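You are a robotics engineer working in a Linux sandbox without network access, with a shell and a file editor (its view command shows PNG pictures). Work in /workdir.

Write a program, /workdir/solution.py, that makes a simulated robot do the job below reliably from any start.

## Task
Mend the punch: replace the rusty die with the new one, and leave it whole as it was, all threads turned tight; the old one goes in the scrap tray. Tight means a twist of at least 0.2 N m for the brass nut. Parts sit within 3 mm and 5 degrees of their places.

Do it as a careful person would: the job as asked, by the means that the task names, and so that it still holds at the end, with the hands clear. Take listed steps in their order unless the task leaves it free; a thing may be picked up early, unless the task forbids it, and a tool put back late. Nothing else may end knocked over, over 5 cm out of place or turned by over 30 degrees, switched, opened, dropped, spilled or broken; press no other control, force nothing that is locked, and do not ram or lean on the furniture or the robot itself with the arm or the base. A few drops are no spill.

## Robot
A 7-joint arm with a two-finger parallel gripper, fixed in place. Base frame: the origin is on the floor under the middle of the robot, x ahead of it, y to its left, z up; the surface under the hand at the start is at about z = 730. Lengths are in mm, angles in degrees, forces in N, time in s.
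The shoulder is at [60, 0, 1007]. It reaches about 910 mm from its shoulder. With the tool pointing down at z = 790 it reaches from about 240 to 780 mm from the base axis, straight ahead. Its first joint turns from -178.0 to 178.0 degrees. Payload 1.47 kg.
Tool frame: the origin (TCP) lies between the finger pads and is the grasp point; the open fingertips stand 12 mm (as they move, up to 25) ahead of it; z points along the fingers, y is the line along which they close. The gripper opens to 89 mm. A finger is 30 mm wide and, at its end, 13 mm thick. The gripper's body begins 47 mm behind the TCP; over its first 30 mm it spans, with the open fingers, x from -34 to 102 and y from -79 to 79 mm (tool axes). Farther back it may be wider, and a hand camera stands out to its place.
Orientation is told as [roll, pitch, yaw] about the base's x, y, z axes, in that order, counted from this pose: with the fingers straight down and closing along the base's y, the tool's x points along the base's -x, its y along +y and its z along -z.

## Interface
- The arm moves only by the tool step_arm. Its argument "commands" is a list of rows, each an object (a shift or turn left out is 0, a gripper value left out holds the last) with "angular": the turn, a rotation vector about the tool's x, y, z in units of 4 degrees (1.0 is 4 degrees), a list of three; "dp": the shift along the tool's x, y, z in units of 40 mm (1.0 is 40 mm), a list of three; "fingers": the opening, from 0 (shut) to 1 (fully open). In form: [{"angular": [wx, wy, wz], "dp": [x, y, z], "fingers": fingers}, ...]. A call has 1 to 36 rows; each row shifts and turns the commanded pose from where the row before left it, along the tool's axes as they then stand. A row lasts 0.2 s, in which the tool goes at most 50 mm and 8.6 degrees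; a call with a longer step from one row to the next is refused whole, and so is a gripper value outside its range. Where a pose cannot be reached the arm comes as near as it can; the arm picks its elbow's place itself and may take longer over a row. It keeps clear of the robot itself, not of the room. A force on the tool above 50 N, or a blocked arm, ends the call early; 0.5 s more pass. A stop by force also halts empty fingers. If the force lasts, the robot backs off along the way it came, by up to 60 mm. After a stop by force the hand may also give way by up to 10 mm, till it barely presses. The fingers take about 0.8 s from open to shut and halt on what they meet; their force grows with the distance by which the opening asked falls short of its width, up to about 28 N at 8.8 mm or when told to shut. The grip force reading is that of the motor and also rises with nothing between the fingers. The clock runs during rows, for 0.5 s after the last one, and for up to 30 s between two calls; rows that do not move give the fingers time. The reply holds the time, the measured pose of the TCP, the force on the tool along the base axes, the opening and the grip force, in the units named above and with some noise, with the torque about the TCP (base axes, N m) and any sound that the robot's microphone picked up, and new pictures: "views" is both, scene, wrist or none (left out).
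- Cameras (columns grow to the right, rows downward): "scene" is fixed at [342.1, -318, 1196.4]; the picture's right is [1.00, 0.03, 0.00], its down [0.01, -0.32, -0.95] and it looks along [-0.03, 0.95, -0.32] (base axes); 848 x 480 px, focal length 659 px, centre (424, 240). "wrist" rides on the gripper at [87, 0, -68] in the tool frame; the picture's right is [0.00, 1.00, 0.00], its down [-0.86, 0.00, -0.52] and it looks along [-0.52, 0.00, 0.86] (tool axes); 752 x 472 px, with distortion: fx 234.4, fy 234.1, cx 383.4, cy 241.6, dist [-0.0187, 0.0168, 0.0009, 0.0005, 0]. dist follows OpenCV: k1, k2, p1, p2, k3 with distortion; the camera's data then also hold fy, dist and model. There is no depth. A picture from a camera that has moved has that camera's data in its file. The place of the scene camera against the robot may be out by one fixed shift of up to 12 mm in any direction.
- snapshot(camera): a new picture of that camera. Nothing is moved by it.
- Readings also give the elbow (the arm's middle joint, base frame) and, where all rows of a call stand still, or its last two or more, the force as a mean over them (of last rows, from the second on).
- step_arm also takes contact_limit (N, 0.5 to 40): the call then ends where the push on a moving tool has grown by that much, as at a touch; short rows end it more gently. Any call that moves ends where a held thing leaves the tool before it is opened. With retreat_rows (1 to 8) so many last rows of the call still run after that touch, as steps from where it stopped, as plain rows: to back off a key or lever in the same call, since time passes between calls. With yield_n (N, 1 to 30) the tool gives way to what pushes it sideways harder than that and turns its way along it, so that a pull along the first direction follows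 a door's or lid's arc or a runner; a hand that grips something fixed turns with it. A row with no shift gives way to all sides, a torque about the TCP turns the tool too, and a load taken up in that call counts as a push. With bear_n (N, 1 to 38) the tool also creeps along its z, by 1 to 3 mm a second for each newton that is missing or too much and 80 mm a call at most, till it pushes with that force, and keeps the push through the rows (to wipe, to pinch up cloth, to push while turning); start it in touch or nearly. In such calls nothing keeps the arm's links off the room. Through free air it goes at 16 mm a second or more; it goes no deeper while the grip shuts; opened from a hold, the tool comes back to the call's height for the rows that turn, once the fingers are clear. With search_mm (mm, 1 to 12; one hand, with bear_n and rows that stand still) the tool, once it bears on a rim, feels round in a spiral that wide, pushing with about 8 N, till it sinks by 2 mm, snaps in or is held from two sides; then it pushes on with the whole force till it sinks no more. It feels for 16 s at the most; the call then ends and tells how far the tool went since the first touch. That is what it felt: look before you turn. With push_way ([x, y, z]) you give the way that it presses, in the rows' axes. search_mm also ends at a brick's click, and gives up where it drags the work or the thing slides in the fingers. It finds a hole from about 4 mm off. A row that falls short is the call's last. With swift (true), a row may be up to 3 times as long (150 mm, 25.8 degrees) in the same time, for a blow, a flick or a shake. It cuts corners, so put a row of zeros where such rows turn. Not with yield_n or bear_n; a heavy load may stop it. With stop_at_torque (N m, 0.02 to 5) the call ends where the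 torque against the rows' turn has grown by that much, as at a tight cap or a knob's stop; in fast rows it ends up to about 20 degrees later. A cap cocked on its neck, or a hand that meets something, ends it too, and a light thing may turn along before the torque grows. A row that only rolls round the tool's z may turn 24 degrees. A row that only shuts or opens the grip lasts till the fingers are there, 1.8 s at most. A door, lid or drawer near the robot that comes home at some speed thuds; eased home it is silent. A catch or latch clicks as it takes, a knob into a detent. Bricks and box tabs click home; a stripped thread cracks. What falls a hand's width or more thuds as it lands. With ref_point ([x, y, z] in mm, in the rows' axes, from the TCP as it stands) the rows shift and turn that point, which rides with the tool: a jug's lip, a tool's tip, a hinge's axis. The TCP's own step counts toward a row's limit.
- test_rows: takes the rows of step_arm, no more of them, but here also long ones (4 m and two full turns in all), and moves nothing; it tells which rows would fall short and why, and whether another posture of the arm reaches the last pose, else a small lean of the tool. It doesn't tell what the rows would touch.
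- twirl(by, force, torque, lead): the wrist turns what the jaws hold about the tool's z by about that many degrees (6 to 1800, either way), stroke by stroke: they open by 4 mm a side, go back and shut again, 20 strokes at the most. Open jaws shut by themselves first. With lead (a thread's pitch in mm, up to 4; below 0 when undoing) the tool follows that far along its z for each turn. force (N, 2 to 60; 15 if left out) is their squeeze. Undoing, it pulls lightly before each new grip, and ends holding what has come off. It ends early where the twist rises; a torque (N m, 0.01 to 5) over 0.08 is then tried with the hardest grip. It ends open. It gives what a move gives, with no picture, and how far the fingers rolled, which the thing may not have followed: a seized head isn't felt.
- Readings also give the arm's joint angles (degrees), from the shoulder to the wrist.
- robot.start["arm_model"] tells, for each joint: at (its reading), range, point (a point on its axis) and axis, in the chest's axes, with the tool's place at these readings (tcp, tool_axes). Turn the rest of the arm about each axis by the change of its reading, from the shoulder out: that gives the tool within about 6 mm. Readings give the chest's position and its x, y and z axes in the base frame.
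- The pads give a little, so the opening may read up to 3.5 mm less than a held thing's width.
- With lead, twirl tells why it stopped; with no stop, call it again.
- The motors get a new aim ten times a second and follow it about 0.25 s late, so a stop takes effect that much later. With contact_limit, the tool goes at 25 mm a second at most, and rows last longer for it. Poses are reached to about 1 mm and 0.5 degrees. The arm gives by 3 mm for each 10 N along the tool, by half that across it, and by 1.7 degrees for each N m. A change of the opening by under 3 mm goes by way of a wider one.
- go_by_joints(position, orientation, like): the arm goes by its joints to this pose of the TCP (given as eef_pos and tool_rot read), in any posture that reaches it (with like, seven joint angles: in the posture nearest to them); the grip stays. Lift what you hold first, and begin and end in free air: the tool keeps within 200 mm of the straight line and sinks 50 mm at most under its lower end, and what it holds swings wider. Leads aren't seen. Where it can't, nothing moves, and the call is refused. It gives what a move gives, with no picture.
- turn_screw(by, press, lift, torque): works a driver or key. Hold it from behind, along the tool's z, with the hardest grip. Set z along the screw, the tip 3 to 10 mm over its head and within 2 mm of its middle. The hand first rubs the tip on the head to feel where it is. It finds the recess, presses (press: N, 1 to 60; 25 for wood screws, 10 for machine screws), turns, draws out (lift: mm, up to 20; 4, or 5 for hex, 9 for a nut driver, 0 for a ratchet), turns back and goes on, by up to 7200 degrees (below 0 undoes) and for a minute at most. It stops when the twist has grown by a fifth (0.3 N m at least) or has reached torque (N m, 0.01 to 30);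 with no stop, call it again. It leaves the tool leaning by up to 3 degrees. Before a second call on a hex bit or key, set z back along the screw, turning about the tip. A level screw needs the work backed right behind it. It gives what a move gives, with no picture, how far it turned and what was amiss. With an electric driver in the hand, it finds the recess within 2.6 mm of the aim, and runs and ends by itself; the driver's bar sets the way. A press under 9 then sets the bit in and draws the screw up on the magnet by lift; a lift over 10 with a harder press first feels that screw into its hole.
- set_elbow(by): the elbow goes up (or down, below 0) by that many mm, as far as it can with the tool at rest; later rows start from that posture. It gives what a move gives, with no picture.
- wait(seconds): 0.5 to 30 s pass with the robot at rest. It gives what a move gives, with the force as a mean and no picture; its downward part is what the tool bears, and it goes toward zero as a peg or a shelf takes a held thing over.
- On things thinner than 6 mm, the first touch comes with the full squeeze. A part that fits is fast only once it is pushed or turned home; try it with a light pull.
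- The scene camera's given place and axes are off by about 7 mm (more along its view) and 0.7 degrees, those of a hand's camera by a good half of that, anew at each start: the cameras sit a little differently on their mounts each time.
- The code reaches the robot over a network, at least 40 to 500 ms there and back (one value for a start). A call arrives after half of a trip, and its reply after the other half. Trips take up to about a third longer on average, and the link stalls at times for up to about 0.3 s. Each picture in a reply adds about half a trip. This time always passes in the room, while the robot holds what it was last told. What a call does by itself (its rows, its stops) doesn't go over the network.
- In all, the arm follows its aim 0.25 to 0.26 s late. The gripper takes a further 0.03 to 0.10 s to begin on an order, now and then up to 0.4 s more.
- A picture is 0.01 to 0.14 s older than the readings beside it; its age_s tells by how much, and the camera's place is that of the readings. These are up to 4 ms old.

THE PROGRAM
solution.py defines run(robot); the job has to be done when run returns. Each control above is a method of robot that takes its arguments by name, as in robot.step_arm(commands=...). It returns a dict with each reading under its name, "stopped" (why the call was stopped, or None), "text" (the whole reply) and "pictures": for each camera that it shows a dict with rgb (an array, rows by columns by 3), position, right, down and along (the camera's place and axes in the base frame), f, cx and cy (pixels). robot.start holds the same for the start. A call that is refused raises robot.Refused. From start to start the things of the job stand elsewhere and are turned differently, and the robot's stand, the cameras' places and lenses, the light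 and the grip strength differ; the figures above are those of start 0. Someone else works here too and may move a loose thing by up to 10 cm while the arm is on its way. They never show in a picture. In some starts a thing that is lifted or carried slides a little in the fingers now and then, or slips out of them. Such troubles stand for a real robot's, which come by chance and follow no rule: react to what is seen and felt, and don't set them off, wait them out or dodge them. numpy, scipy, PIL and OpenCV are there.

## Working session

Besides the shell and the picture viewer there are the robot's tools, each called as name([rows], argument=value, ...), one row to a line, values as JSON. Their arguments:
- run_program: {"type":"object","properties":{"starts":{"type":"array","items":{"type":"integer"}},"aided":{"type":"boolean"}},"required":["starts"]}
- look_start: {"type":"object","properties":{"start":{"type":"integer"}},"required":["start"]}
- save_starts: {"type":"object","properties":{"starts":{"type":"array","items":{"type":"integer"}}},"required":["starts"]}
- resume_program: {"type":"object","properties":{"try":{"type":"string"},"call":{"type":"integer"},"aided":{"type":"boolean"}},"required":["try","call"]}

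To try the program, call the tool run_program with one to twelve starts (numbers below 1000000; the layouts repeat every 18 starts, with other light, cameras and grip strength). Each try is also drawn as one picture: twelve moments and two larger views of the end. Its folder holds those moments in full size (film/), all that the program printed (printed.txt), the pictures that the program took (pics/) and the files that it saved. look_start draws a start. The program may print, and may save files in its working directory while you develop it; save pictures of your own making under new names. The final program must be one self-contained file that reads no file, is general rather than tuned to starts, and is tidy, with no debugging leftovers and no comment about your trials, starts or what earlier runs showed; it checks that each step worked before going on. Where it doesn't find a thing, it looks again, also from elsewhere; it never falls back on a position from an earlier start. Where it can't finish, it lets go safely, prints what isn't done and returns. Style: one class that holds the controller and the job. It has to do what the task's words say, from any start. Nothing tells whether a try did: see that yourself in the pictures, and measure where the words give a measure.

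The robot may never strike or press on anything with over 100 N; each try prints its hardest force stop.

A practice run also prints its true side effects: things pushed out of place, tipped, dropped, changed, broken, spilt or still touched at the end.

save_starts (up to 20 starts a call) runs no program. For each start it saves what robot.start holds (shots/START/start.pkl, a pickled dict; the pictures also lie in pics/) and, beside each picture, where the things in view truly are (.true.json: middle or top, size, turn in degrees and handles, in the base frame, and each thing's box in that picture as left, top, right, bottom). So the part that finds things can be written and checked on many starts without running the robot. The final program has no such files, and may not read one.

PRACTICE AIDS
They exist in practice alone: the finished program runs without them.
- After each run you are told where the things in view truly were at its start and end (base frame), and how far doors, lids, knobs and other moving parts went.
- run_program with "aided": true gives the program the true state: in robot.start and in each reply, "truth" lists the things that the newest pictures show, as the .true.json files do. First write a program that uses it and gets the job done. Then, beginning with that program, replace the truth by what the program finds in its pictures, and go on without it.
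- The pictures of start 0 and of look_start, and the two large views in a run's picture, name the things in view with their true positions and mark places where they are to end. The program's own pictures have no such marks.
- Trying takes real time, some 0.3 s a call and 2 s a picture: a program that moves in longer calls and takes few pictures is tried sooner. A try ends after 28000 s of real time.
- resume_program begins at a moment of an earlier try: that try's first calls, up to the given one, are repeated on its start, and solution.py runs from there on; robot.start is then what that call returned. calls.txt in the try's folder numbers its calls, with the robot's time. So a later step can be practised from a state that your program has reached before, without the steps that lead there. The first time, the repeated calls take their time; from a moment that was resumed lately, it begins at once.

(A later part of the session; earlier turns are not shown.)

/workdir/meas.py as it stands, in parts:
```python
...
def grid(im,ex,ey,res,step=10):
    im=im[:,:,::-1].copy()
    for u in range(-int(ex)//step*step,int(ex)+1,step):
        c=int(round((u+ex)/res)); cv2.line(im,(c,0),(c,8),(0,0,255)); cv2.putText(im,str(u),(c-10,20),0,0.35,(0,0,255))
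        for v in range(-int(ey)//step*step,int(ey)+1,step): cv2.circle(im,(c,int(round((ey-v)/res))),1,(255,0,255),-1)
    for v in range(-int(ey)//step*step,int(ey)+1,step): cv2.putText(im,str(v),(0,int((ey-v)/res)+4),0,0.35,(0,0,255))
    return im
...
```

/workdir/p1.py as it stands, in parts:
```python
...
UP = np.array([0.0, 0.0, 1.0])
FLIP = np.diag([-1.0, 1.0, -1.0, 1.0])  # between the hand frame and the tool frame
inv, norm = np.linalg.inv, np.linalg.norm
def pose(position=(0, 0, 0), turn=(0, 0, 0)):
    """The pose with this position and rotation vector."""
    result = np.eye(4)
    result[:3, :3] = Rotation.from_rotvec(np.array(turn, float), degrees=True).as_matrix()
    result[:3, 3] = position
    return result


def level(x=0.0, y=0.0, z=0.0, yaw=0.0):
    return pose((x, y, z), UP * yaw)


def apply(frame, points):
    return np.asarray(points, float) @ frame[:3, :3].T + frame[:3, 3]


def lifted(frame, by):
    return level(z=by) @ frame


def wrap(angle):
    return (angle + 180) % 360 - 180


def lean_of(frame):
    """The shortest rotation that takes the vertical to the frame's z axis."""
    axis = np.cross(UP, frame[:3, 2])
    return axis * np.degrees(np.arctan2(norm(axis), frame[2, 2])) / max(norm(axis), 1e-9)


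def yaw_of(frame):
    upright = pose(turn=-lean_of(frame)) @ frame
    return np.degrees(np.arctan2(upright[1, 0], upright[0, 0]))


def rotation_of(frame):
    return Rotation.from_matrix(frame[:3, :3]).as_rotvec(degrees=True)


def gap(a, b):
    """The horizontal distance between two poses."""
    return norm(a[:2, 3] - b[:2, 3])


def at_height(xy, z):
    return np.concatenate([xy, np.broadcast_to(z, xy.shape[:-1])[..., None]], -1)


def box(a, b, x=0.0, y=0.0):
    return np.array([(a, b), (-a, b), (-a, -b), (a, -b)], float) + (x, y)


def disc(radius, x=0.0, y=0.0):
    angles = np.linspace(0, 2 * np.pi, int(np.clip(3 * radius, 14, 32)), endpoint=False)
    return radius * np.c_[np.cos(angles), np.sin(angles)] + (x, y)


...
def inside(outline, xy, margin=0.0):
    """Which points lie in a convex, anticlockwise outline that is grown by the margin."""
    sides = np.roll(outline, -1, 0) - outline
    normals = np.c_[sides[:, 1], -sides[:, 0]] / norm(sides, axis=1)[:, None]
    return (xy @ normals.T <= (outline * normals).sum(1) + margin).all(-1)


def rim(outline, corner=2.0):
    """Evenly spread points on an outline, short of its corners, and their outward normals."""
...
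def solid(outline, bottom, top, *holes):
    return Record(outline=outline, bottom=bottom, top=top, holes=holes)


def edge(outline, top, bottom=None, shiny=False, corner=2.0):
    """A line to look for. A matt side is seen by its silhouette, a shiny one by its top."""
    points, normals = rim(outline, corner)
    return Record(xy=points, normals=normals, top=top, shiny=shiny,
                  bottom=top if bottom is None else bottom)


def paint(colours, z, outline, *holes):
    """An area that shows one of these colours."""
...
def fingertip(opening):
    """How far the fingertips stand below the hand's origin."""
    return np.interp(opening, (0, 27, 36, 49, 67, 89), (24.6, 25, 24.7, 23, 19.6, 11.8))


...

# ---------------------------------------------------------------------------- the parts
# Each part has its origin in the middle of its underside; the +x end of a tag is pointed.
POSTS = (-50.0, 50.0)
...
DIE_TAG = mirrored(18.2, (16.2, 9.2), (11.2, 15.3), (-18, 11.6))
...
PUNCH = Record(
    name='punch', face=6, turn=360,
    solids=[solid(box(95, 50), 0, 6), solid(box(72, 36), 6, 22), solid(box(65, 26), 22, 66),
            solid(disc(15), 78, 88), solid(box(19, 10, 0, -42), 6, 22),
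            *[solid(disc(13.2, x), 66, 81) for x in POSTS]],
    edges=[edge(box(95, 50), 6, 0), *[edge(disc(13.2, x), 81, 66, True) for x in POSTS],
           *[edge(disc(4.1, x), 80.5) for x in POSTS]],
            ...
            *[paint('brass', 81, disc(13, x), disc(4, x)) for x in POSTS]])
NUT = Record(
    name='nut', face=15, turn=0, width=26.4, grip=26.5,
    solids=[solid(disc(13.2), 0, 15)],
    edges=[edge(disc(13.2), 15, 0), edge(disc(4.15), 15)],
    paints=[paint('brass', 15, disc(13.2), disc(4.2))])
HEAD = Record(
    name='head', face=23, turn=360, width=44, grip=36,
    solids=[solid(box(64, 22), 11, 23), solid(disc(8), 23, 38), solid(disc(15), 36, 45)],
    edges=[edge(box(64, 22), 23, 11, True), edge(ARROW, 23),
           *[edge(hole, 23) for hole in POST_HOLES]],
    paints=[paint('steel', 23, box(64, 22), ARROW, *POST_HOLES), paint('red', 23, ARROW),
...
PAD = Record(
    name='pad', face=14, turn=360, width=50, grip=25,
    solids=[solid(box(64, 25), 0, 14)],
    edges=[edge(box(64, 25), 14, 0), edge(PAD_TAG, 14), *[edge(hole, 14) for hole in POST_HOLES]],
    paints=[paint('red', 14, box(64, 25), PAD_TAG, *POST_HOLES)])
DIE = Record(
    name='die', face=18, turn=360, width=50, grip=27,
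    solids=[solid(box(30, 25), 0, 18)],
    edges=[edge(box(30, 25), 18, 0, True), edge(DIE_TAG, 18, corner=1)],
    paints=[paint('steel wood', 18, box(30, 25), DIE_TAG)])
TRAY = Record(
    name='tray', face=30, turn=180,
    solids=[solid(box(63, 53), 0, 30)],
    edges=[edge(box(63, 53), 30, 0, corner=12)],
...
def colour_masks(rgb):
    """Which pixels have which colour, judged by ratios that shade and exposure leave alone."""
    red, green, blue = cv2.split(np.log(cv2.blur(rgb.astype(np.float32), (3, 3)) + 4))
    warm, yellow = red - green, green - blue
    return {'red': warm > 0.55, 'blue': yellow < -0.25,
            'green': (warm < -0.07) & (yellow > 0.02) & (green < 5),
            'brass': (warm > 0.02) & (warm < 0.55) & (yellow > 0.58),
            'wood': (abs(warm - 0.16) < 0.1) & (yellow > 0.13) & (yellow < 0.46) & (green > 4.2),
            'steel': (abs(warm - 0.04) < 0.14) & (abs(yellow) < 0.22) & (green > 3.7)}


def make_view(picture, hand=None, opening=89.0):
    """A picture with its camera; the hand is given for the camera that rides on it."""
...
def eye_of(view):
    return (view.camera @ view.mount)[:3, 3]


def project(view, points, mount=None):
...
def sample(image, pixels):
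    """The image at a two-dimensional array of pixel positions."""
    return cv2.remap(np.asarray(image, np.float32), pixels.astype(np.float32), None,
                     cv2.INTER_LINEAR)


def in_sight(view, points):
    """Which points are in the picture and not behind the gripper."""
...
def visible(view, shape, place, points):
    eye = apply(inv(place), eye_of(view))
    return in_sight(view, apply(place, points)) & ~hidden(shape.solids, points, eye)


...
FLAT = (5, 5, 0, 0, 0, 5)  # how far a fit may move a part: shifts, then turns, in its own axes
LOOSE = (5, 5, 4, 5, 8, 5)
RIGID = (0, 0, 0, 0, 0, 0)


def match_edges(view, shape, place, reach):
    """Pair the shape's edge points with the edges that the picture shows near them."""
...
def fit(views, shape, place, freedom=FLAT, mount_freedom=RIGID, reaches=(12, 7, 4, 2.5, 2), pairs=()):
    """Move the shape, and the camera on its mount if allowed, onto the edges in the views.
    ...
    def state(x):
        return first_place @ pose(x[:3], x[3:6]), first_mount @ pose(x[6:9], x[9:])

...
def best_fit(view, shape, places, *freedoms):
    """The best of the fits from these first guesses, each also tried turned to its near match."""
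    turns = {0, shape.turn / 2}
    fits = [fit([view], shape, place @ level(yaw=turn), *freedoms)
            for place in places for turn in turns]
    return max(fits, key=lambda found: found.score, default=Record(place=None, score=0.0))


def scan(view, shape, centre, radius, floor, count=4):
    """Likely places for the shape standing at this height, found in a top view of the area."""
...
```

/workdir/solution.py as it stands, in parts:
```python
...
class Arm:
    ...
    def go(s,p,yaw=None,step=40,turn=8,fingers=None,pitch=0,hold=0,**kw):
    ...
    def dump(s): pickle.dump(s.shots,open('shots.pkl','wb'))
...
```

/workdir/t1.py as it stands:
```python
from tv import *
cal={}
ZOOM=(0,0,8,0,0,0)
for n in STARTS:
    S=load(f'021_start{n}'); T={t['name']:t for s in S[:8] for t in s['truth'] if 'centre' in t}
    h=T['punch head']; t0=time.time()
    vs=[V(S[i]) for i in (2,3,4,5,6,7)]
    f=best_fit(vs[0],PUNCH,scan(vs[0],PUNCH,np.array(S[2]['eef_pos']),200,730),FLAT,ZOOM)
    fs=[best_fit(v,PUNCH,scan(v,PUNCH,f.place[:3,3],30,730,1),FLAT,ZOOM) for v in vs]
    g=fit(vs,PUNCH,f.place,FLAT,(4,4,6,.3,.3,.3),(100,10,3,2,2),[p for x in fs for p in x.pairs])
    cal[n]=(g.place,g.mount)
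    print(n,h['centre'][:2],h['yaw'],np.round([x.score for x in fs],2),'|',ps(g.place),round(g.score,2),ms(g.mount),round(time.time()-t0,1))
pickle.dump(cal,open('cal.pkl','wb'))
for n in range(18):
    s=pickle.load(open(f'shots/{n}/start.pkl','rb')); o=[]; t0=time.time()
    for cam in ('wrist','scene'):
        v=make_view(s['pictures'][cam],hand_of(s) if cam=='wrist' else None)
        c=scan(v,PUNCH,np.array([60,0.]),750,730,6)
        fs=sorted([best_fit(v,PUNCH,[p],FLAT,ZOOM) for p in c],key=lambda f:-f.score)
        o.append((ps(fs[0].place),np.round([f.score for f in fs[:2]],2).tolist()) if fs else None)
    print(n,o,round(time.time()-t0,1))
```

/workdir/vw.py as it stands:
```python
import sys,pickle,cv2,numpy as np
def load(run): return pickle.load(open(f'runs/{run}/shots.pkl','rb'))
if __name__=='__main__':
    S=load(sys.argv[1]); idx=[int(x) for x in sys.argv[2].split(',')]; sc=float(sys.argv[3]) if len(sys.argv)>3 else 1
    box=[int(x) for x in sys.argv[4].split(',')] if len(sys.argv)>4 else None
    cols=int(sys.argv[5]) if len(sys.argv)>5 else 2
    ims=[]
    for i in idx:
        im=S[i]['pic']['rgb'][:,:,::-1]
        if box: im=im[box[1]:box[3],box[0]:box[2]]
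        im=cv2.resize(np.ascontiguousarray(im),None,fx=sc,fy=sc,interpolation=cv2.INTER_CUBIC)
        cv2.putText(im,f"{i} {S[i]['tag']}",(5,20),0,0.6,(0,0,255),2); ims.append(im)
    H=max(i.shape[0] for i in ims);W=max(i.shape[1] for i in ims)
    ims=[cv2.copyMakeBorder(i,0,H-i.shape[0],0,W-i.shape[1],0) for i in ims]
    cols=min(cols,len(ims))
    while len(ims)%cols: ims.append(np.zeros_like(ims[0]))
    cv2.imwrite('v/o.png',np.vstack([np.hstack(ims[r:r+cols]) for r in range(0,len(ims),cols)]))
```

View /workdir/v/o.png

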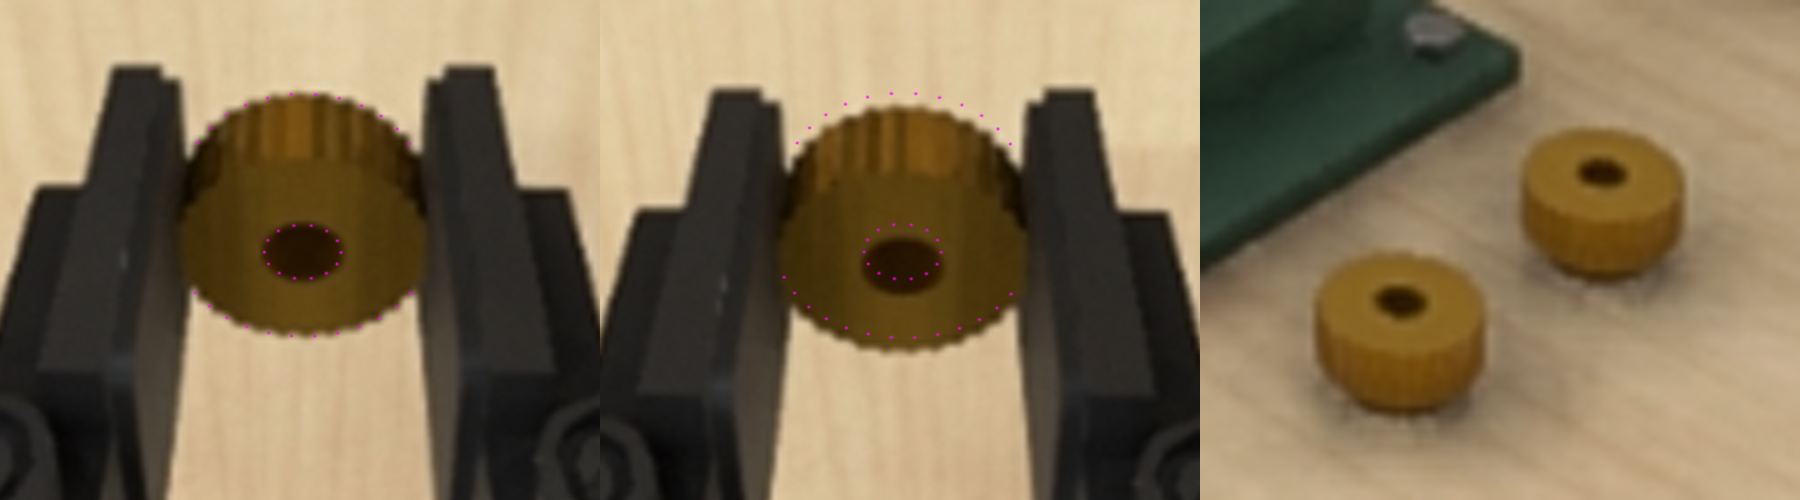

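```bash
cd /workdir && python - <<'E'
import pickle
for n in (0,7,16):
    s=pickle.load(open(f'shots/{n}/start.pkl','rb')); m=s['arm_model']
    if n==0: print(str(m)[:700]); print([k for k in s])
    print(s['chest position'], str(m)[:260])
E
grep -v snap runs/019_start3/printed.txt | grep -E "stroke|rewind|STOP" | head -24 | cut -c1-200
```

```text
{'at': [79.5, -23.94, -0.11, 127.68, -0.05, 76.27, -100.6], 'range': [[-175.0, 175.0], [-116.0, 118.0], [-175.0, 175.0], [-3.0, 181.0], [-175.0, 175.0], [-95.0, 178.0], [-175.0, 175.0]], 'point': [[60.0, 0.0, 0.0], [60.0, 0.0, 0.0], [38.3, -116.9, 267.8], [47.2, -69.8, 289.1], [111.7, 275.4, 283.1], [111.7, 275.4, 283.1], [125.7, 350.1, 186.1]], 'axis': [[0.0, 0.0, 1.0], [-0.9832, 0.1823, 0.0], [-0.074, -0.399, 0.9139], [-0.9829, 0.1839, 0.0007], [0.1785, 0.9549, -0.2374], [-0.983, 0.1837, -0.0001], [0.0001, -0.0001, -1.0]], 'slides': [False, False, False, False, False, False, False], 'tcp': [125.7, 350.0, 36.3], 'tool_axes': [[-1.0, -0.0003, -0.0001], [-0.0003, 1.0, -0.0001], [0.0001, -0.00
['stopped', 'text', 'clock', 'eef_pos', 'tool_rot', 'force', 'torque', 'gripper_width', 'finger_force', 'joint angles', 'elbow', 'chest position', 'chest axes', 'pictures', 'arm_model']
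[-0.0, -0.0, 1007.0] {'at': [79.5, -23.94, -0.11, 127.68, -0.05, 76.27, -100.6], 'range': [[-175.0, 175.0], [-116.0, 118.0], [-175.0, 175.0], [-3.0, 181.0], [-175.0, 175.0], [-95.0, 178.0], [-175.0, 175.0]], 'point': [[60.0, 0.0, 0.0], [60.0, 0.0, 0.0], [38.3, -116.9, 267.8], [47.
[-0.0, -0.1, 1007.0] {'at': [131.92, -5.14, -14.92, 114.05, -1.4, 70.93, -62.49], 'range': [[-175.0, 175.0], [-116.0, 118.0], [-175.0, 175.0], [-3.0, 181.0], [-175.0, 175.0], [-95.0, 178.0], [-175.0, 175.0]], 'point': [[60.0, 0.0, 0.0], [60.0, 0.0, 0.0], [77.5, -19.5, 291.8], [53.
[-0.1, -0.0, 1006.8] {'at': [47.48, -25.31, 0.79, 133.06, 0.35, 72.26, -131.89], 'range': [[-175.0, 175.0], [-116.0, 118.0], [-175.0, 175.0], [-3.0, 181.0], [-175.0, 175.0], [-95.0, 178.0], [-175.0, 175.0]], 'point': [[60.0, 0.0, 0.0], [60.0, 0.0, 0.0], [-24.7, -92.3, 264.9], [6.9
roll 42 | 17.2 [374.1, 501.7, 822.5] [0.0, -0.1, 31.6] F [1.0, 0.1, 0.6] T [-0.01, 0.01, 0.17] w 26.2 21.4 q 38.5 -143.1 STOP stopped in row 2: the torque grew by the amount asked; the commanded p
roll 42 | 50.7 [375.6, 499.8, 821.0] [0.0, -0.3, -67.9] F [-1.5, 0.9, -0.7] T [0.04, 0.02, 0.02] w 26.0 21.4 q 51.6 -51.0 STOP stopped in row 2: the torque grew by the amount asked; the commanded p
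rewind | 87.2 [375.9, 499.2, 820.3] [0.1, 0.2, 95.1] F [-0.1, 3.6, 5.9] T [0.13, -0.06, 0.07] w 35.3 0.7 q 79.1 131.0 
stroke | 92.0 [372.9, 501.0, 822.2] [0.0, 0.3, 35.2] F [-0.2, 0.8, 2.8] T [0.13, 0.06, -0.04] w 26.3 22.3 q 33.8 -144.1 
rewind | 96.5 [374.3, 500.0, 821.2] [0.5, 0.2, 101.0] F [0.0, -0.2, 0.0] T [0.01, 0.02, 0.04] w 35.3 0.1 q 78.3 125.6 
stroke | 101.3 [374.1, 501.9, 825.3] [-0.3, -0.2, 41.4] F [0.1, -0.8, 0.0] T [0.04, 0.0, -0.04] w 26.6 21.4 q 32.7 -149.3 
rewind | 105.8 [373.3, 502.1, 826.0] [0.0, 0.0, 101.7] F [-0.3, 0.4, -0.5] T [-0.02, 0.03, 0.01] w 34.9 0.0 q 79.1 125.1 
stroke | 110.6 [374.0, 501.4, 827.3] [-0.1, 0.0, 42.1] F [-1.7, -0.6, 0.2] T [-0.03, 0.07, -0.01] w 26.9 22.3 q 32.5 -150.3 
rewind | 115.2 [373.9, 501.6, 827.0] [-0.1, 0.0, 101.2] F [-0.7, 0.0, -0.2] T [-0.03, -0.01, 0.01] w 34.8 0.1 q 79.2 125.6 
stroke | 120.1 [374.2, 501.6, 828.4] [0.1, 0.0, 41.9] F [-1.9, 0.0, -2.4] T [0.02, 0.01, -0.04] w 26.7 21.7 q 32.8 -150.5 
rewind | 124.7 [375.3, 500.9, 828.2] [0.0, 0.1, 101.1] F [-0.1, -0.1, 0.5] T [0.02, -0.03, 0.0] w 34.8 0.1 q 78.3 126.0 
stroke | 129.5 [374.8, 502.3, 829.8] [0.0, -0.2, 41.9] F [2.8, 2.7, -0.7] T [0.03, -0.09, -0.03] w 27.0 21.5 q 33.9 -151.2 
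rewind | 134.0 [374.1, 502.2, 829.9] [0.1, -0.1, 100.7] F [1.0, 0.0, 1.1] T [-0.03, -0.02, 0.03] w 34.9 0.0 q 79.0 126.0 
stroke | 138.9 [374.5, 502.0, 831.4] [-0.1, 0.0, 40.8] F [0.1, 1.2, 0.7] T [-0.05, 0.02, -0.03] w 26.2 22.0 q 33.3 -149.7 
go [374.5 502.  843.4] | 140.1 [374.5, 502.0, 831.4] [-0.1, -0.1, 40.8] F [-0.4, 0.3, -0.7] T [0.03, 0.0, 0.0] w 26.2 21.9 q 33.3 -149.6 STOP stopped in row 3: the force on the tool changed by as much
rewind | 145.7 [374.5, 501.5, 831.4] [0.2, 0.1, 101.1] F [-0.5, -0.4, 0.3] T [0.0, 0.02, -0.03] w 34.6 0.0 q 77.6 126.4 
stroke | 150.5 [374.5, 501.6, 832.7] [0.1, -0.1, 41.4] F [-0.7, 0.4, -0.4] T [-0.01, -0.03, 0.01] w 26.5 22.0 q 32.0 -149.8 
go [413.2 420.3 750. ] | 159.3 [413.7, 420.5, 758.0] [0.0, 0.1, -44.6] F [-0.1, -0.5, 0.4] T [0.0, -0.02, 0.01] w 26.5 21.7 q 36.1 -77.0 STOP stopped in row 6: the force on the tool changed by as much
roll 42 | 179.8 [303.7, 572.8, 823.1] [0.0, 0.0, 30.8] F [0.9, 0.3, -0.4] T [0.01, -0.03, 0.2] w 25.9 22.4 q 42.2 -128.9 STOP stopped in row 2: the torque grew by the amount asked; the commanded p
rewind | 218.7 [303.4, 573.0, 823.3] [-0.1, -0.3, 107.7] F [0.4, 0.3, 0.2] T [-0.01, 0.0, -0.02] w 35.2 0.2 q 80.7 131.0 
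stroke | 223.6 [303.7, 572.8, 824.4] [-0.3, -0.1, 48.2] F [3.1, 0.8, 0.2] T [0.09, -0.04, 0.0] w 26.6 21.7 q 39.4 -144.1 
rewind | 228.2 [301.7, 572.7, 824.7] [0.1, 0.4, 114.4] F [-0.2, 0.2, 1.1] T [0.02, 0.0, 0.01] w 34.7 0.2 q 79.9 125.6 
stroke | 233.1 [303.6, 572.1, 825.7] [0.3, -0.1, 54.6] F [-1.6, 1.1, -3.4] T [0.02, -0.04, -0.05] w 26.7 21.5 q 38.0 -150.3 
rewind | 237.7 [304.1, 571.7, 826.2] [0.0, -0.2, 113.9] F [0.7, -0.8, 0.3] T [0.0, -0.01, 0.01] w 34.8 0.0 q 79.3 125.8 
```

```bash
cd /workdir && python - <<'E'
s=open('p1.py').read()
s=s.replace("""    name='nut', face=15, turn=0, width=26.4, grip=26.5,
    solids=[solid(disc(13.2), 0, 15)],
    edges=[edge(disc(13.2), 15, 0), edge(disc(4.15), 15)],""","""    face=15, turn=0, width=26.4, grip=27.5,
    solids=[solid(disc(13.1), 5, 15), solid(disc(8), 0, 5)],
    edges=[edge(disc(13.1), 15, 5), edge(disc(4.15), 15)],""")
import re
s=re.sub(r"name='\w+', face","face",s)
s=s.replace("edge(disc(13.2, x), 81, 66, True)","edge(disc(13.1, x), 81, 71)").replace("solid(disc(13.2, x), 66, 81)","solid(disc(13.1, x), 71, 81)")
s=s.replace("solids=[solid(box(63, 53), 0, 30)],","solids=[solid(box(63, 53), 0, 30, box(60, 50))],")
s=s.replace("solids=[solid(box(64, 22), 11, 23), solid(disc(8), 23, 38), solid(disc(15), 36, 45)],","solids=[solid(box(64, 22), 11, 23), solid(box(18, 15), 0, 11), solid(disc(8), 23, 36),\n            solid(disc(15), 36, 45)],")
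s=s.replace("NUT = Record(","""BASE = Record(solids=[solid(box(95, 50), 0, 12), solid(box(72, 36), 6, 22),
                      solid(box(37, 32), 22, 30, box(31, 40)),
                      *[solid(disc(4, x), 22, 80) for x in POSTS]])
NUT = Record(""",1)
s=s.replace("TRAY = Record(","""RUSTY_DIE = Record(**{**vars(DIE), 'paints': [paint('rust', 18, box(30, 25), DIE_TAG)]})
TRAY = Record(""",1)
s=s.replace("""            'steel':""","""            'rust': (warm > 0.2) & (warm < 0.9) & (yellow > 0.1),
            'steel':""")
s=s.replace("""# ---------------------------------------------------------------------------- the parts""","""def underside(solids):
    \"\"\"Points on the lower rims of these solids.\"\"\"
    return np.vstack([at_height(rim(body.outline, 0)[0][::4], body.bottom) for body in solids])


def hand_underside(opening):
    \"\"\"Points on the fingertips, and points under the rest of the hand and its camera.\"\"\"
    tip, middle = -fingertip(opening), opening / 2 + 6
    tips = [solid(box(15, 6, 0, side * middle), tip, 0) for side in (1, -1)]
    links = [solid(box(20, 14, 0, side * (middle + 10)), tip + 30, 0) for side in (1, -1)]
    body = [solid(box(68, half, -34), 47, 0) for half in (79, 55, 30, 5)]
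    return underside(tips), underside([*links, *body, solid(box(12, 40, -108), 75, 0)])


# ---------------------------------------------------------------------------- the parts""")
s=s.replace("RIGID = (0, 0, 0, 0, 0, 0)\n","RIGID = (0, 0, 0, 0, 0, 0)\nZOOM = (0, 0, 8, 0, 0, 0)  # the same for the camera on its mount\nMOUNT = (4, 4, 6, 0.4, 0.4, 0.4)\n")
s+='''
def resting_fit(view, shape, places):
    """Fit the shape at the height and tilt of the guesses, unless the picture clearly differs."""
    flat = best_fit(view, shape, places)
    if not flat.score:
        return flat
    loose = fit([view], shape, flat.place, LOOSE, reaches=(7, 4, 2.5, 2))
    return loose if loose.score > flat.score + 0.07 else flat


def bench_around(view, shape, place):
    """The share of bare bench in a ring around a part."""
    xy, normals = rim(shape.solids[0].outline)
    ring = at_height(xy + 14 * normals, 0)
    ring = apply(place, ring[visible(view, shape, place, ring)])
    return sample(view.masks['wood'], project(view, ring[None])).mean() if len(ring) else 0.0


'''
open('p1.py','w').write(s)
E
cat > p2.py <<'E'
# ---------------------------------------------------------------------------- the job

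BENCH = 730.0  # height of the work surface
MAP_CELL, MAP_CELLS = 4.0, 280  # the map of the bench around the punch
WRIST, REACH = 247.0, 705.0  # from the hand's origin to the wrist, and from there to the shoulder
NUT_OPENING = 35.0  # clears the nut, and the knob beside it
PITCH, STROKE = 1.5, 288.0  # the thread's pitch, and the turn that one grip gives
SURE = 0.72  # a fit with this score has found its part


class PunchRepair:
    """Drives the arm through the job.

    InterruptedError means that a step has to be tried again, RuntimeError that it cannot be done.
    """

    def __init__(self, robot):
        self.robot, self.state = robot, robot.start
        self.shoulder = np.add(robot.start['chest position'], robot.start['arm_model']['point'][1])
        self.mount = np.eye(4)  # the true wrist camera in the frame of the reported one
        self.punch = None
        self.bench = BENCH
        self.things = []  # all that has been located, each with its shape and place
        self.wood = np.zeros((MAP_CELLS, MAP_CELLS), bool)  # where bare bench has been seen
        self.held = self.hold = None  # the part in the fingers, and its pose in the hand

    # ------------------------------------------------------------------------ moving

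    @property
    def hand(self):
        result = pose(self.state['eef_pos'])
        result[:3, :3] = Rotation.from_euler('xyz', self.state['tool_rot'], degrees=True).as_matrix()
        return result

    @property
    def opening(self):
        return self.state['gripper_width']

    @property
    def wrist_angle(self):
        return self.state['joint angles'][6]

    @staticmethod
    def row(shift=(0, 0, 0), turn=(0, 0, 0)):
        """One command from a shift and a turn along the hand's axes."""
        return {'dp': (apply(FLIP, shift) / 40).tolist(), 'angular': (apply(FLIP, turn) / 4).tolist()}

    def roll_rows(self, angle, rate, rise=0.0):
        count = max(1, int(np.ceil(abs(angle) / rate)))
        return [self.row(UP * rise / count, UP * angle / count)] * count

    def send(self, rows, **options):
        """Run the rows and see that a held part is still there. True if nothing stopped them."""
        for first in range(0, len(rows), 36):
            self.state = self.robot.step_arm(commands=rows[first:first + 36], **options)
            if self.held and self.opening < self.held.shape.width - 5:
                part, self.held = self.held, None
                part.place = self.on_bench(self.hand @ self.hold)
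                raise InterruptedError(f'the {part.name} slipped out of the fingers')
            if self.state['stopped']:
                return False
        return True

    def set_fingers(self, opening):
        self.send([{'fingers': min(opening / 89, 1.0)}] + [{}] * (opening == 0))

    def let_go(self, opening):
        if self.held:
            self.held.place, self.held = self.hand @ self.hold, None
        self.set_fingers(opening)

    def within_reach(self, hand):
        """The pose, leant outward as far as the arm needs to reach it."""
        outward = hand[:3, 3] - self.shoulder
        axis = np.cross(outward, UP) / norm(outward[:2])
        for lean in np.arange(0, 45, 0.5):
            leant = pose(turn=axis * lean) @ hand
            leant[:3, 3] = hand[:3, 3]
            if norm(apply(leant, UP * WRIST) - self.shoulder) < REACH:
                break
        return leant

    def spin_to(self, goal):
        """The turn about the vertical that leads to the goal, and the wrist's angle after it."""
        bearings = [np.degrees(np.arctan2(*(frame[:3, 3] - self.shoulder)[1::-1]))
                    for frame in (self.hand, goal)]
        wrist = self.wrist_angle + wrap(bearings[1] - bearings[0])
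        spin = wrap(yaw_of(goal) - yaw_of(self.hand))
        if abs(spin) > 15 and abs(wrist - spin) > 180:
            spin -= 360 * np.sign(spin)
        return spin, wrist - spin

    @staticmethod
    def route(start, goal, spin, step):
        """Poses at even steps along the straight line from the start to the goal."""
        shift, lean = goal[:3, 3] - start[:3, 3], lean_of(goal) - lean_of(start)
        count = int(np.ceil(max(1, norm(shift) / step, np.hypot(spin, norm(lean)) / 7.5)))
        return [pose(start[:3, 3] + shift * share, lean_of(start) + lean * share)
                @ level(yaw=yaw_of(start) + spin * share)
                for share in np.arange(1, count + 1) / count]

    def follow(self, poses, **options):
        rows, last = [], self.hand
        for goal in poses:
            for step in self.route(last, goal, wrap(yaw_of(goal) - yaw_of(last)), 45):
                change, last = inv(last) @ step, step
                rows.append(self.row(change[:3, 3], rotation_of(change)))
        return self.send(rows, **options)

    def move(self, goal, step=25, **options):
        return self.follow(self.route(self.hand, goal, self.spin_to(goal)[0], step), **options)

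    def settle(self, goal):
        """Correct the hand's pose until it is as near to the goal as the arm gets."""
        for _ in range(5):
            error = inv(self.hand) @ goal
            if norm(error[:2, 3]) < 0.3 and abs(error[2, 3]) < 1 and norm(rotation_of(error)) < 0.4:
                break
            self.move(goal, contact_limit=8)

    def rise(self, by, force=14):
        """Go straight up, feeling for a catch. True if there was none."""
        return self.move(self.within_reach(lifted(self.hand, by)), 5, contact_limit=force)

    def lower(self, goal, force, **options):
        """Go down to the goal or to a touch, and tell how far above the goal the hand ended."""
        self.move(goal, 4, contact_limit=force, **options)
        return self.hand[2, 3] - goal[2, 3]

    def travel(self, goal):
        """Go to the goal just above all known things; returns the height that had to be added.

        The way along the bench, and all turning, keep to the robot's side of the punch,
        away from the tall things that stand behind it.
        """
        for _ in range(3):
            start, spin = self.hand, self.spin_to(goal)[0]
            if gap(start, goal) < 60 and abs(spin) < 30:
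                poses = self.route(start, goal, spin, 25)
            else:
                out, back = self.in_lane(start), self.in_lane(goal)
                poses = [*self.route(start, out, 0, 25), *self.route(out, back, spin, 25),
                         *self.route(back, goal, 0, 25)]
            poses = [self.within_reach(step) for step in [start, *poses]]
            needed = np.array([self.safe_height(step) for step in poses])
            needed[0] = max(needed[0], start[2, 3])
            way = np.cumsum([0] + [gap(a, b) + 3 for a, b in zip(poses, poses[1:])])
            heights = (needed - 0.8 * np.maximum(abs(way - way[:, None]) - 15, 0)).max(1)
            end = max(needed[-1], goal[2, 3])
            heights = np.maximum(heights, end - 0.8 * (way[-1] - way))
            poses = [self.within_reach(lifted(step, z - step[2, 3]))
                     for step, z in zip([*poses, poses[-1]], [*heights, end])]
            if self.follow(poses) or norm(self.hand[:3, 3] - poses[-1][:3, 3]) < 4:
                return
            self.rise(25)
        raise RuntimeError('the way of the hand is blocked')

    def in_lane(self, frame):
        local = inv(self.punch) @ frame
        if local[1, 3] * apply(inv(self.punch), self.shoulder)[1] < 0:
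            local[1, 3] = 0
        return self.punch @ local

    # ------------------------------------------------------------------------ the bench

    def on_bench(self, frame):
        return level(*frame[:2, 3], self.bench, yaw_of(frame))

    def map_points(self):
        steps = (np.arange(MAP_CELLS) - MAP_CELLS // 2) * MAP_CELL
        return apply(self.punch, at_height(np.stack(np.meshgrid(steps, steps, indexing='ij'), -1), 0))

    def read_map(self, grid, points):
        cells = apply(inv(self.punch), points)[..., :2] / MAP_CELL + MAP_CELLS // 2
        return grid[tuple(np.moveaxis(np.clip(cells.round().astype(int), 0, MAP_CELLS - 1), -1, 0))]

    def map_bench(self, views):
        """Note where the bench is bare, and take what hides it behind the punch for tall."""
        points = self.map_points()
        for view in views:
            bare = sample(view.masks['wood'], project(view, points)) > 0.9
            steep = norm((points - eye_of(view))[..., :2], axis=-1) < 2 * (eye_of(view)[2] - self.bench)
            self.wood |= ndimage.binary_opening(bare & steep & in_sight(view, points), iterations=2)
        local = apply(inv(self.punch), points)
        front = local[..., 1] * np.sign(apply(inv(self.punch), self.shoulder)[1]) > -55
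        strange = ~(self.wood | front | (self.height_at(points, 25) > self.bench))
        self.clutter = self.bench + 8 * MAP_CELL * np.maximum(ndimage.distance_transform_edt(strange) - 2, 0)

    def height_at(self, points, margin, skip=None):
        """The height of the known things at these places, with their outlines grown by the margin."""
        heights = np.full(points.shape[:-1], self.bench)
        for thing in self.things:
            if thing.place is None or thing is self.held or thing is skip:
                continue
            xy = apply(inv(self.on_bench(thing.place)), points)[..., :2]
            for body in thing.shape.solids:
                covered = inside(body.outline, xy, margin)
                for hole in body.holes:
                    covered &= ~inside(hole, xy, -margin)
                top = apply(thing.place, at_height(body.outline, body.top))[:, 2].max()
                heights[covered] = np.maximum(heights[covered], top)
        return heights

    def low_points(self):
        """Points under the hand and under what it holds, in the hand frame."""
        points = list(hand_underside(self.opening))
        if self.held:
            points.append(apply(self.hold, underside(self.held.shape.solids)))
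        return np.vstack(points)

    def safe_height(self, hand):
        """The lowest height at which a hand in this pose may pass."""
        points = apply(hand, self.low_points())
        floor = np.maximum(self.height_at(points, 18) + 10, self.bench + 24)
        return hand[2, 3] + (floor - points[:, 2]).max()

    def crowding(self, hand, opening, skip=None):
        """By how many mm a hand in this pose comes too near to the things around it."""
        total = 0.0
        for points, margin in zip(hand_underside(opening), (2, 8)):
            points = apply(hand, points)
            heights = np.maximum(self.height_at(points, margin, skip), self.read_map(self.clutter, points))
            total += np.clip(heights + margin - 2 - points[:, 2], 0, 40).max()
        return total

    def easiest(self, hands, opening, skip=None):
        """Of these hand poses, the one with the most room and the least turning."""
        def cost(hand):
            spin, wrist = self.spin_to(hand)
            return self.crowding(hand, opening, skip) + abs(spin) / 100 + max(abs(wrist) - 150, 0) / 8
        return min(map(self.within_reach, hands), key=cost)

    def free_spot(self):
        """A place on bare bench for the held part, near the punch and with room for the hand."""
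        shape, points = self.held.shape, self.map_points()
        bare = self.wood & (self.height_at(points, 0) == self.bench)
        room = ndimage.distance_transform_edt(bare) * MAP_CELL
        outline = np.vstack([underside(shape.solids), hand_underside(shape.width + 16)[0]])
        yaw = 180 * round(wrap(yaw_of(self.hand @ self.hold) - yaw_of(self.punch)) / 180)
        spots = []
        for u in np.arange(-380, 381, 10):
            for v in np.arange(-100, 101, 10):
                spot = self.punch @ level(u, v, 0, yaw)
                margin = self.read_map(room, apply(spot, outline)).min()
                distance = norm(spot[:2, 3] - self.shoulder[:2])
                if margin >= 12 and 280 < distance < REACH - 20:
                    cost = np.hypot(u, v) + 8 * max(36 - margin, 0) + gap(spot, self.in_lane(spot))
                    spots.append((cost + max(distance - 600, 0), spot))
        for _, spot in sorted(spots, key=lambda entry: entry[0]):
            if self.crowding(lifted(spot, shape.grip), shape.width + 16) < 0.5:
                return spot
        raise RuntimeError(f'no free place for the {self.held.name}')

    # ------------------------------------------------------------------------ looking

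    def look(self):
        self.send([{}], views='wrist')
        view = make_view(self.state['pictures']['wrist'], self.hand, self.opening)
        view.mount = self.mount
        return view

    def spot_punch(self, view, centre, radius):
        return best_fit(view, PUNCH, scan(view, PUNCH, centre, radius, self.bench), FLAT, ZOOM)

    def find_punch(self):
        """Find the punch roughly; if the first pictures do not show it, look around."""
        pictures = self.robot.start['pictures']
        views = [make_view(pictures['wrist'], self.hand), make_view(pictures['scene'])]
        for bearing in (None, None, 60, 20, 100, -20):
            if bearing is not None:
                self.move(level(*self.shoulder[:2], self.bench + 330, bearing) @ level(380))
            found = self.spot_punch(views.pop(0) if views else self.look(), self.shoulder, 750)
            if found.score > 0.6:
                return found.place
        raise RuntimeError('the punch is not to be seen')

    def survey(self):
        """Look at the punch from all round, to fix its place and the camera's, and map the bench."""
        self.punch = self.find_punch()
        side = np.sign(apply(inv(self.punch), self.shoulder)[1])
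        views, fits = [], []
        for u, v, z, yaw in ((0, 0, 230, 90), (-70, 0, 165, 0), (90, 0, 165, 0), (0, -30, 145, -90),
                             (70, 0, 165, 180), (-90, 0, 165, 180)):
            self.move(self.within_reach(self.punch @ level(yaw=90 + 90 * side) @ level(u, v, z, yaw)), 40)
            views.append(self.look())
            fits.append(self.spot_punch(views[-1], self.punch[:3, 3], 45))
            if len(views) == 1 and fits[0].score > SURE:
                self.punch = self.punch @ inv(self.punch) @ fits[0].place
        pairs = [pair for found in fits if found.score > SURE for pair in found.pairs]
        found = fit(views, PUNCH, self.punch, FLAT, MOUNT, (100, 10, 3, 2, 2), pairs)
        if found.score < SURE:
            raise RuntimeError('the views of the punch do not agree')
        self.punch, self.mount = found.place, found.mount
        for view in views:
            view.mount = self.mount
        return views

    def add(self, name, shape, home=None, present=True):
        """Make a thing known; its home is its place in the punch."""
        home = None if home is None else self.punch @ home
        self.things.append(Record(name=name, shape=shape, home=home, place=home if present else None))
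        return self.things[-1]

    def detect(self, view, part, centre, radius, floors=(0,)):
        """The best match for the part in this view that is not another known thing."""
        others = [thing.place for thing in self.things
                  if thing is not part and thing.shape is part.shape and thing.place is not None]
        best = Record(place=None, score=0.0)
        for floor in floors:
            for guess in scan(view, part.shape, centre, radius, self.bench + floor):
                found = resting_fit(view, part.shape, [guess])
                if found.score <= best.score or any(gap(found.place, other) < 20 for other in others):
                    continue
                among_things = self.height_at(found.place[:3, 3][None], 25, part)[0] > self.bench
                if among_things or (floor == 0 and bench_around(view, part.shape, found.place) > 0.45):
                    best = found
        return best

    def search(self, part):
        """Look for a part from above its last known place, and then from all along the bench."""
        last = self.punch if part.place is None else self.on_bench(part.place)
        u, v = (inv(self.punch) @ self.in_lane(last))[:2, 3]
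        stations = [(u, v, 170, 0), (u, v, 170, 180), (u, v, 200, 90)]
        stations += [(u, 0, 220, yaw) for u in (-220, 220) for yaw in (0, 180)]
        for station in stations:
            self.travel(self.punch @ level(*station))
            view = self.look()
            found = self.detect(view, part, self.hand[:3, 3], 330)
            if found.score < 0.85 and part.shape is not TRAY:
                raised = self.detect(view, part, self.punch[:3, 3], 110, (6, 22, 40, 54, 66, 80))
                found = max(found, raised, key=lambda match: match.score)
            if found.score > SURE:
                return found.place
        raise RuntimeError(f'the {part.name} is not to be seen')

    def approach(self, part, hand_for, height):
        """Hover over a thing that has just been seen from there; returns the hand's pose at it."""
        for _ in range(8):
            if part.place is None:
                part.place = self.search(part)
            self.travel(lifted(hand_for(), height))
            view = self.look()
            found = resting_fit(view, part.shape, [part.place])
            if found.score < SURE:
                found = self.detect(view, part, part.place[:3, 3], 150)
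            if found.score < SURE:
                part.place = self.search(part)
                continue
            part.place = found.place
            goal = hand_for()
            if gap(goal, self.hand) < 8 and abs(self.spin_to(goal)[0]) < 15:
                return goal
        raise RuntimeError(f'the {part.name} cannot be located')

    def measure_hold(self):
        """See how the part sits in the fingers now."""
        view, shape = self.look(), self.held.shape
        seen = fit([view], shape, view.hand @ self.hold)
        guesses = [np.eye(4)]
        if seen.score < 0.8:
            guesses = [pose((x, 0, z), (0, pitch, 0)) for x in (0, -7, 7) for z in (0, -5)
                       for pitch in (0, -12, 12)]
        slid = max((fit([view], shape, view.hand @ self.hold @ guess, (5, 1, 4, 1, 8, 1))
                    for guess in guesses), key=lambda found: found.score)
        if slid.score > seen.score + 0.05:
            seen = slid
        if seen.score > 0.55:
            self.hold = inv(view.hand) @ seen.place

    # ------------------------------------------------------------------------ handling parts

    def grasp_pose(self, part):
        turns = (0, 180) if part.shape.turn else range(0, 360, 30)
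        place = part.place
        if not part.shape.turn:
            place = place @ level(yaw=yaw_of(self.punch) - yaw_of(place))
        return self.easiest([place @ level(z=part.shape.grip, yaw=turn) for turn in turns],
                            part.shape.width + 14, part)

    def close_on(self, part):
        """Shut the fingers and check that they hold something as wide as the part."""
        self.set_fingers(0)
        if not -3.5 < self.opening - part.shape.width < 2:
            raise InterruptedError(f'the fingers missed the {part.name}')
        self.held, self.hold = part, inv(self.hand) @ part.place
        if not part.shape.turn:
            self.hold = self.hold @ level(yaw=-yaw_of(self.hold))

    def pick(self, part):
        self.set_fingers(89)
        goal = self.approach(part, lambda: self.grasp_pose(part), 40)
        self.set_fingers(part.shape.width + 14)
        self.settle(goal @ level(z=part.shape.face - part.shape.grip + 30))
        short = self.lower(goal, 5)
        if short > 7:
            raise InterruptedError(f'the fingers met something above the {part.name}')
        if self.state['stopped']:
            self.rise(1.5)
        self.close_on(part)
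        self.lift_clear()

    def lift_clear(self):
        """Draw the held part straight up, off the posts or out of the nest."""
        top = self.hand[2, 3] + 12
        if gap(self.held.place, self.punch) < 70:
            top = self.bench + (40 if self.held.shape.face == DIE.face else 85) - self.hold[2, 3]
        for _ in range(4):
            if self.hand[2, 3] > top - 2 or self.rise(top - self.hand[2, 3]):
                return
        raise RuntimeError(f'the {self.held.name} is stuck')

    def hover(self, place, height):
        """Bring the held part over a place; returns the pose of the hand that puts it there."""
        self.travel(lifted(place @ inv(self.hold), height))
        self.measure_hold()
        return place @ inv(self.hold)

    def set_down(self, goal, floor):
        """Lower the held part from above the goal onto a floor at this height, and let go."""
        goal = self.within_reach(goal)
        goal = lifted(goal, floor - apply(goal, self.low_points())[:, 2].min())
        self.move(lifted(goal, self.hand[2, 3] - goal[2, 3]))
        if self.lower(lifted(goal, -5), 3) > 12:
            self.rise(15)
            raise InterruptedError(f'something is in the way of the {self.held.name}')
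        part = self.held
        self.let_go(self.opening + 12)
        part.place = lifted(self.on_bench(part.place), floor - self.bench)
        self.rise(32)

    def park(self):
        spot = self.free_spot()
        try:
            self.set_down(self.hover(spot, 20), self.bench)
        except InterruptedError:
            if self.held:
                self.wood &= norm(self.map_points() - spot[:3, 3], axis=-1) > 30
            raise

    def scrap(self):
        """Lay the held part into the tray and see that it lies there."""
        part, tray = self.held, self.tray

        def hand_for():
            return self.easiest([tray.place @ level(z=6, yaw=turn) @ inv(self.hold)
                                 for turn in range(0, 360, 90)], self.opening + 30)

        self.approach(tray, hand_for, 70)
        self.measure_hold()
        self.set_down(hand_for(), self.bench + 4)
        self.set_fingers(89)
        self.rise(30)
        found = self.detect(self.look(), part, tray.place[:3, 3], 60, (4,))
        if found.score < 0.6 or not inside(box(45, 35), (inv(tray.place) @ found.place)[:2, 3]):
            raise InterruptedError(f'the {part.name} is not seen in the tray')
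        part.place = found.place

    def enter(self, place, entry):
        """Hold the part just above the height at which it meets its guides."""
        part = self.held
        goal = self.hover(place, entry + 8)
        offset = self.hold[:3, 3] + UP * part.shape.grip
        if norm(lean_of(self.hold)) > 6 or abs(offset[0]) > 5 or not -5 < offset[2] < 2:
            self.park()
            raise InterruptedError(f'the {part.name} needs a better grip')
        self.settle(lifted(goal, entry + 2.5))
        return goal

    def push_home(self, goal, force, slack):
        """Go down the guides, feeling for them where the part catches."""
        short = self.lower(lifted(goal, -2), force) - 2
        for _ in range(2):
            if short < slack:
                return
            self.send([{}] * 3, bear_n=force, search_mm=3)
            short = self.hand[2, 3] - goal[2, 3]
            if short >= slack:
                short = self.lower(lifted(self.hand, -short - 2), force) - 2
        if short >= slack:
            self.lift_clear()
            raise InterruptedError(f'the {self.held.name} does not go in')

    def insert(self, entry):
        """Put the held part in its place in the punch and see that it lies there."""
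        part = self.held
        self.push_home(self.enter(part.home, entry), 7, 2)
        self.let_go(self.opening + 12)
        self.rise(40)
        self.set_fingers(89)
        found = resting_fit(self.look(), part.shape, [part.home])
        error = inv(part.home) @ found.place
        part.place = found.place
        if found.score < 0.6 or norm(error[:3, 3]) > 2.6 or norm(rotation_of(error)) > 4:
            raise InterruptedError(f'the {part.name} does not lie in its place')

    def transfer(self, part, deliver, *arguments):
        """Take a part and deliver it, starting over after each mishap."""
        for _ in range(7):
            try:
                if not self.held:
                    self.pick(part)
                return deliver(*arguments)
            except InterruptedError as mishap:
                self.recover(mishap)
        raise RuntimeError(f'the {part.name} could not be put in its place')

    def recover(self, mishap):
        print(f'Trying again: {mishap}.')
        if not self.held:
            self.set_fingers(self.opening + 10)
            self.rise(30)

    # ------------------------------------------------------------------------ the nuts

    def centre_on(self, nut, rise=0.0):
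        """The level hand pose at a nut on its post, turned as the hand is now."""
        return level(*nut.home[:2, 3], nut.home[2, 3] + NUT.grip + rise, yaw_of(self.hand))

    def wind(self, wrist):
        """Roll the hand until the wrist joint is near this angle."""
        self.send(self.roll_rows(self.wrist_angle - wrist, 23))

    def regrip(self, nut, wrist, rise=0.0):
        self.let_go(NUT_OPENING)
        self.wind(wrist)
        self.move(self.centre_on(nut, rise))
        self.set_fingers(0)
        if self.opening < NUT.width - 4:
            raise InterruptedError('the nut is no longer on its post')

    def braced_stroke(self, nut, press):
        """Undo a nut that slips in the fingers.

        With the hand tilted and one fingertip pressed on the head beside the nut, that finger
        bears on the knurl harder than the gripper alone can squeeze.
        """
        side = np.sign((inv(self.punch) @ nut.home)[0, 3])
        pivot = {'ref_point': [0, 0, 18]}

        def axes():
            along = -side * level(yaw=yaw_of(self.hand))[:3, 0]
            return np.array([along, np.cross(UP, along), UP])

        def step(shift, turn):
            to_hand = self.hand[:3, :3].T @ axes().T
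            return self.row(to_hand @ shift, to_hand @ turn)

        start = level(*self.centre_on(nut, 2)[:3, 3], yaw_of(self.punch) - 95)
        self.move(start)
        self.settle(start)
        self.send([step((0, 0, 0), (-3, 4, 0)), {'fingers': 0}, {}], **pivot)
        for count in range(20):
            force = axes() @ self.state['force']
            offset = axes() @ (apply(self.hand, -18 * UP) - nut.home[:3, 3])
            along = 0.3 * (force[0] - 0.7 * press) if 4 <= count <= 6 else 0.9 * (3 - offset[0])
            shift = along, 0.15 * force[1], np.clip(0.35 * (force[2] - press), -5, 5)
            if not self.send([step(shift, (0, 0, 5 * (count >= 6)))], **pivot):
                break
        self.relax()
        self.set_fingers(NUT_OPENING)
        self.relax()
        self.move(self.centre_on(nut, 2))

    def relax(self):
        """Give way until nothing pushes on the hand."""
        for _ in range(5):
            if norm(self.state['force']) < 3:
                break
            self.send([self.row(self.hand[:3, :3].T @ self.state['force'] / 3)])

    def loosen(self, nut):
        for press in (0, 20, 24, 28, 28):
            if press:
                self.braced_stroke(nut, press)
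            else:
                self.regrip(nut, 110)
                self.send(self.roll_rows(75, 5))
            self.regrip(nut, max(self.wrist_angle, -60))
            if self.send(self.roll_rows(42, 6), stop_at_torque=0.14):
                return
            self.set_fingers(NUT_OPENING)
        raise RuntimeError('a nut is too tight for the fingers')

    def take_off(self, nut):
        """Unscrew a nut and leave it on the bench."""
        self.set_fingers(NUT_OPENING)
        self.travel(self.centre_on(nut, 25))
        self.settle(self.centre_on(nut, 17))
        if self.lower(self.centre_on(nut), 5) > 4:
            raise RuntimeError('the fingers do not pass over a nut')
        self.loosen(nut)
        lead = PITCH * STROKE / 360
        try:
            for count in range(14):
                self.regrip(nut, 145, lead * min(count, 7))
                self.send(self.roll_rows(STROKE, 23, lead))
                if count >= 5 and self.rise(8, 5):
                    break
            else:
                raise RuntimeError('a nut does not come off')
            nut.place = self.hand @ level(z=-NUT.grip)
            self.close_on(nut)
            self.lift_clear()
        except InterruptedError as mishap:
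            self.recover(mishap)
        self.transfer(nut, self.park)

    def screw_on(self):
        """Start the held nut on its post and turn it down until it is tight."""
        nut, lead = self.held, PITCH * STROKE / 360
        self.travel(self.centre_on(nut, 25))
        self.wind(-145)
        place = level(*nut.home[:3, 3], yaw_of(self.hand @ self.hold))
        self.push_home(lifted(self.enter(place, 14), 9), 4, 2.5)
        self.let_go(NUT_OPENING)
        for count in range(14):
            self.regrip(nut, -145, max(9 - lead * count, 0))
            if not self.send(self.roll_rows(-STROKE, 23, -lead - 1), stop_at_torque=0.14):
                break
        for k in range(3):
            self.regrip(nut, -60)
            for i in range(8):
                self.send(self.roll_rows(-6, 6)+[{}]*2)
        self.set_fingers(NUT_OPENING)
        nut.place = nut.home
        self.rise(30)

    # ------------------------------------------------------------------------ the whole job

    def prepare(self):
        views = self.survey()
        self.add('punch', BASE, np.eye(4))
        self.rusty = self.add('rusty die', RUSTY_DIE, level(z=22))
        self.pad = self.add('pad', PAD, level(z=40))
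        self.head = self.add('head', HEAD, level(z=43))
        self.nuts = [self.add('nut', NUT, level(u, 0, 66)) for u in POSTS]
        self.die = self.add('new die', DIE, level(z=22), present=False)
        self.tray = self.add('scrap tray', TRAY)
        for part in (self.die, self.tray):
            for view in views:
                found = self.detect(view, part, self.punch[:3, 3], 420)
                if found.score > 0.82:
                    part.place = found.place
                    break
            else:
                part.place = self.search(part)
        self.map_bench(views)

    def run(self):
        steps = [('finding the parts', self.prepare),
                 ('taking off the first nut', lambda: self.take_off(self.nuts[0])),
                 ('taking off the second nut', lambda: self.take_off(self.nuts[1])),
                 ('taking off the head', lambda: self.transfer(self.head, self.park)),
                 ('taking off the pad', lambda: self.transfer(self.pad, self.park)),
                 ('scrapping the rusty die', lambda: self.transfer(self.rusty, self.scrap)),
                 ('fitting the new die', lambda: self.transfer(self.die, self.insert, 9)),
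                 ('fitting the pad', lambda: self.transfer(self.pad, self.insert, 40)),
                 ('fitting the head', lambda: self.transfer(self.head, self.insert, 26)),
                 ('fitting the first nut', lambda: self.transfer(self.nuts[0], self.screw_on)),
                 ('fitting the second nut', lambda: self.transfer(self.nuts[1], self.screw_on))]
        for number, (_, step) in enumerate(steps):
            try:
                step()
            except (RuntimeError, self.robot.Refused) as problem:
                print(f'Stopped: {problem}. Not done: {", ".join(name for name, _ in steps[number:])}.')
                return
        print('The punch has its new die, and the rusty one is in the scrap tray.')


def run(robot):
    PunchRepair(robot).run()
E
cat > dev.py <<'E'


# ======== development logging (not part of the final program) ========
import pickle, sys, traceback, time
LOG=open('log.txt','w'); SHOTS=[]; CALLS=[0]; SNAP={}
def _ps(T): return 'None' if T is None else '(%.1f,%.1f,%.1f|%.1f,t%.1f)'%(*T[:3,3],yaw_of(T),norm(lean_of(T)))
def _rel(job,T): return _ps(T if job.punch is None or T is None else inv(job.punch)@T)
def log(*a): print(*a,file=LOG,flush=True)
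def _stack(): return '.'.join([f.name for f in traceback.extract_stack() if hasattr(PunchRepair,f.name) and f.name not in('run','send','follow','transfer')][-4:])
class Spy:
    def __init__(s,r): s.r=r; s.start=r.start; s.Refused=r.Refused; s.job=None
    def step_arm(s,**k):
        o=s.r.step_arm(**k); CALLS[0]+=1; j=s.job; j.state=o
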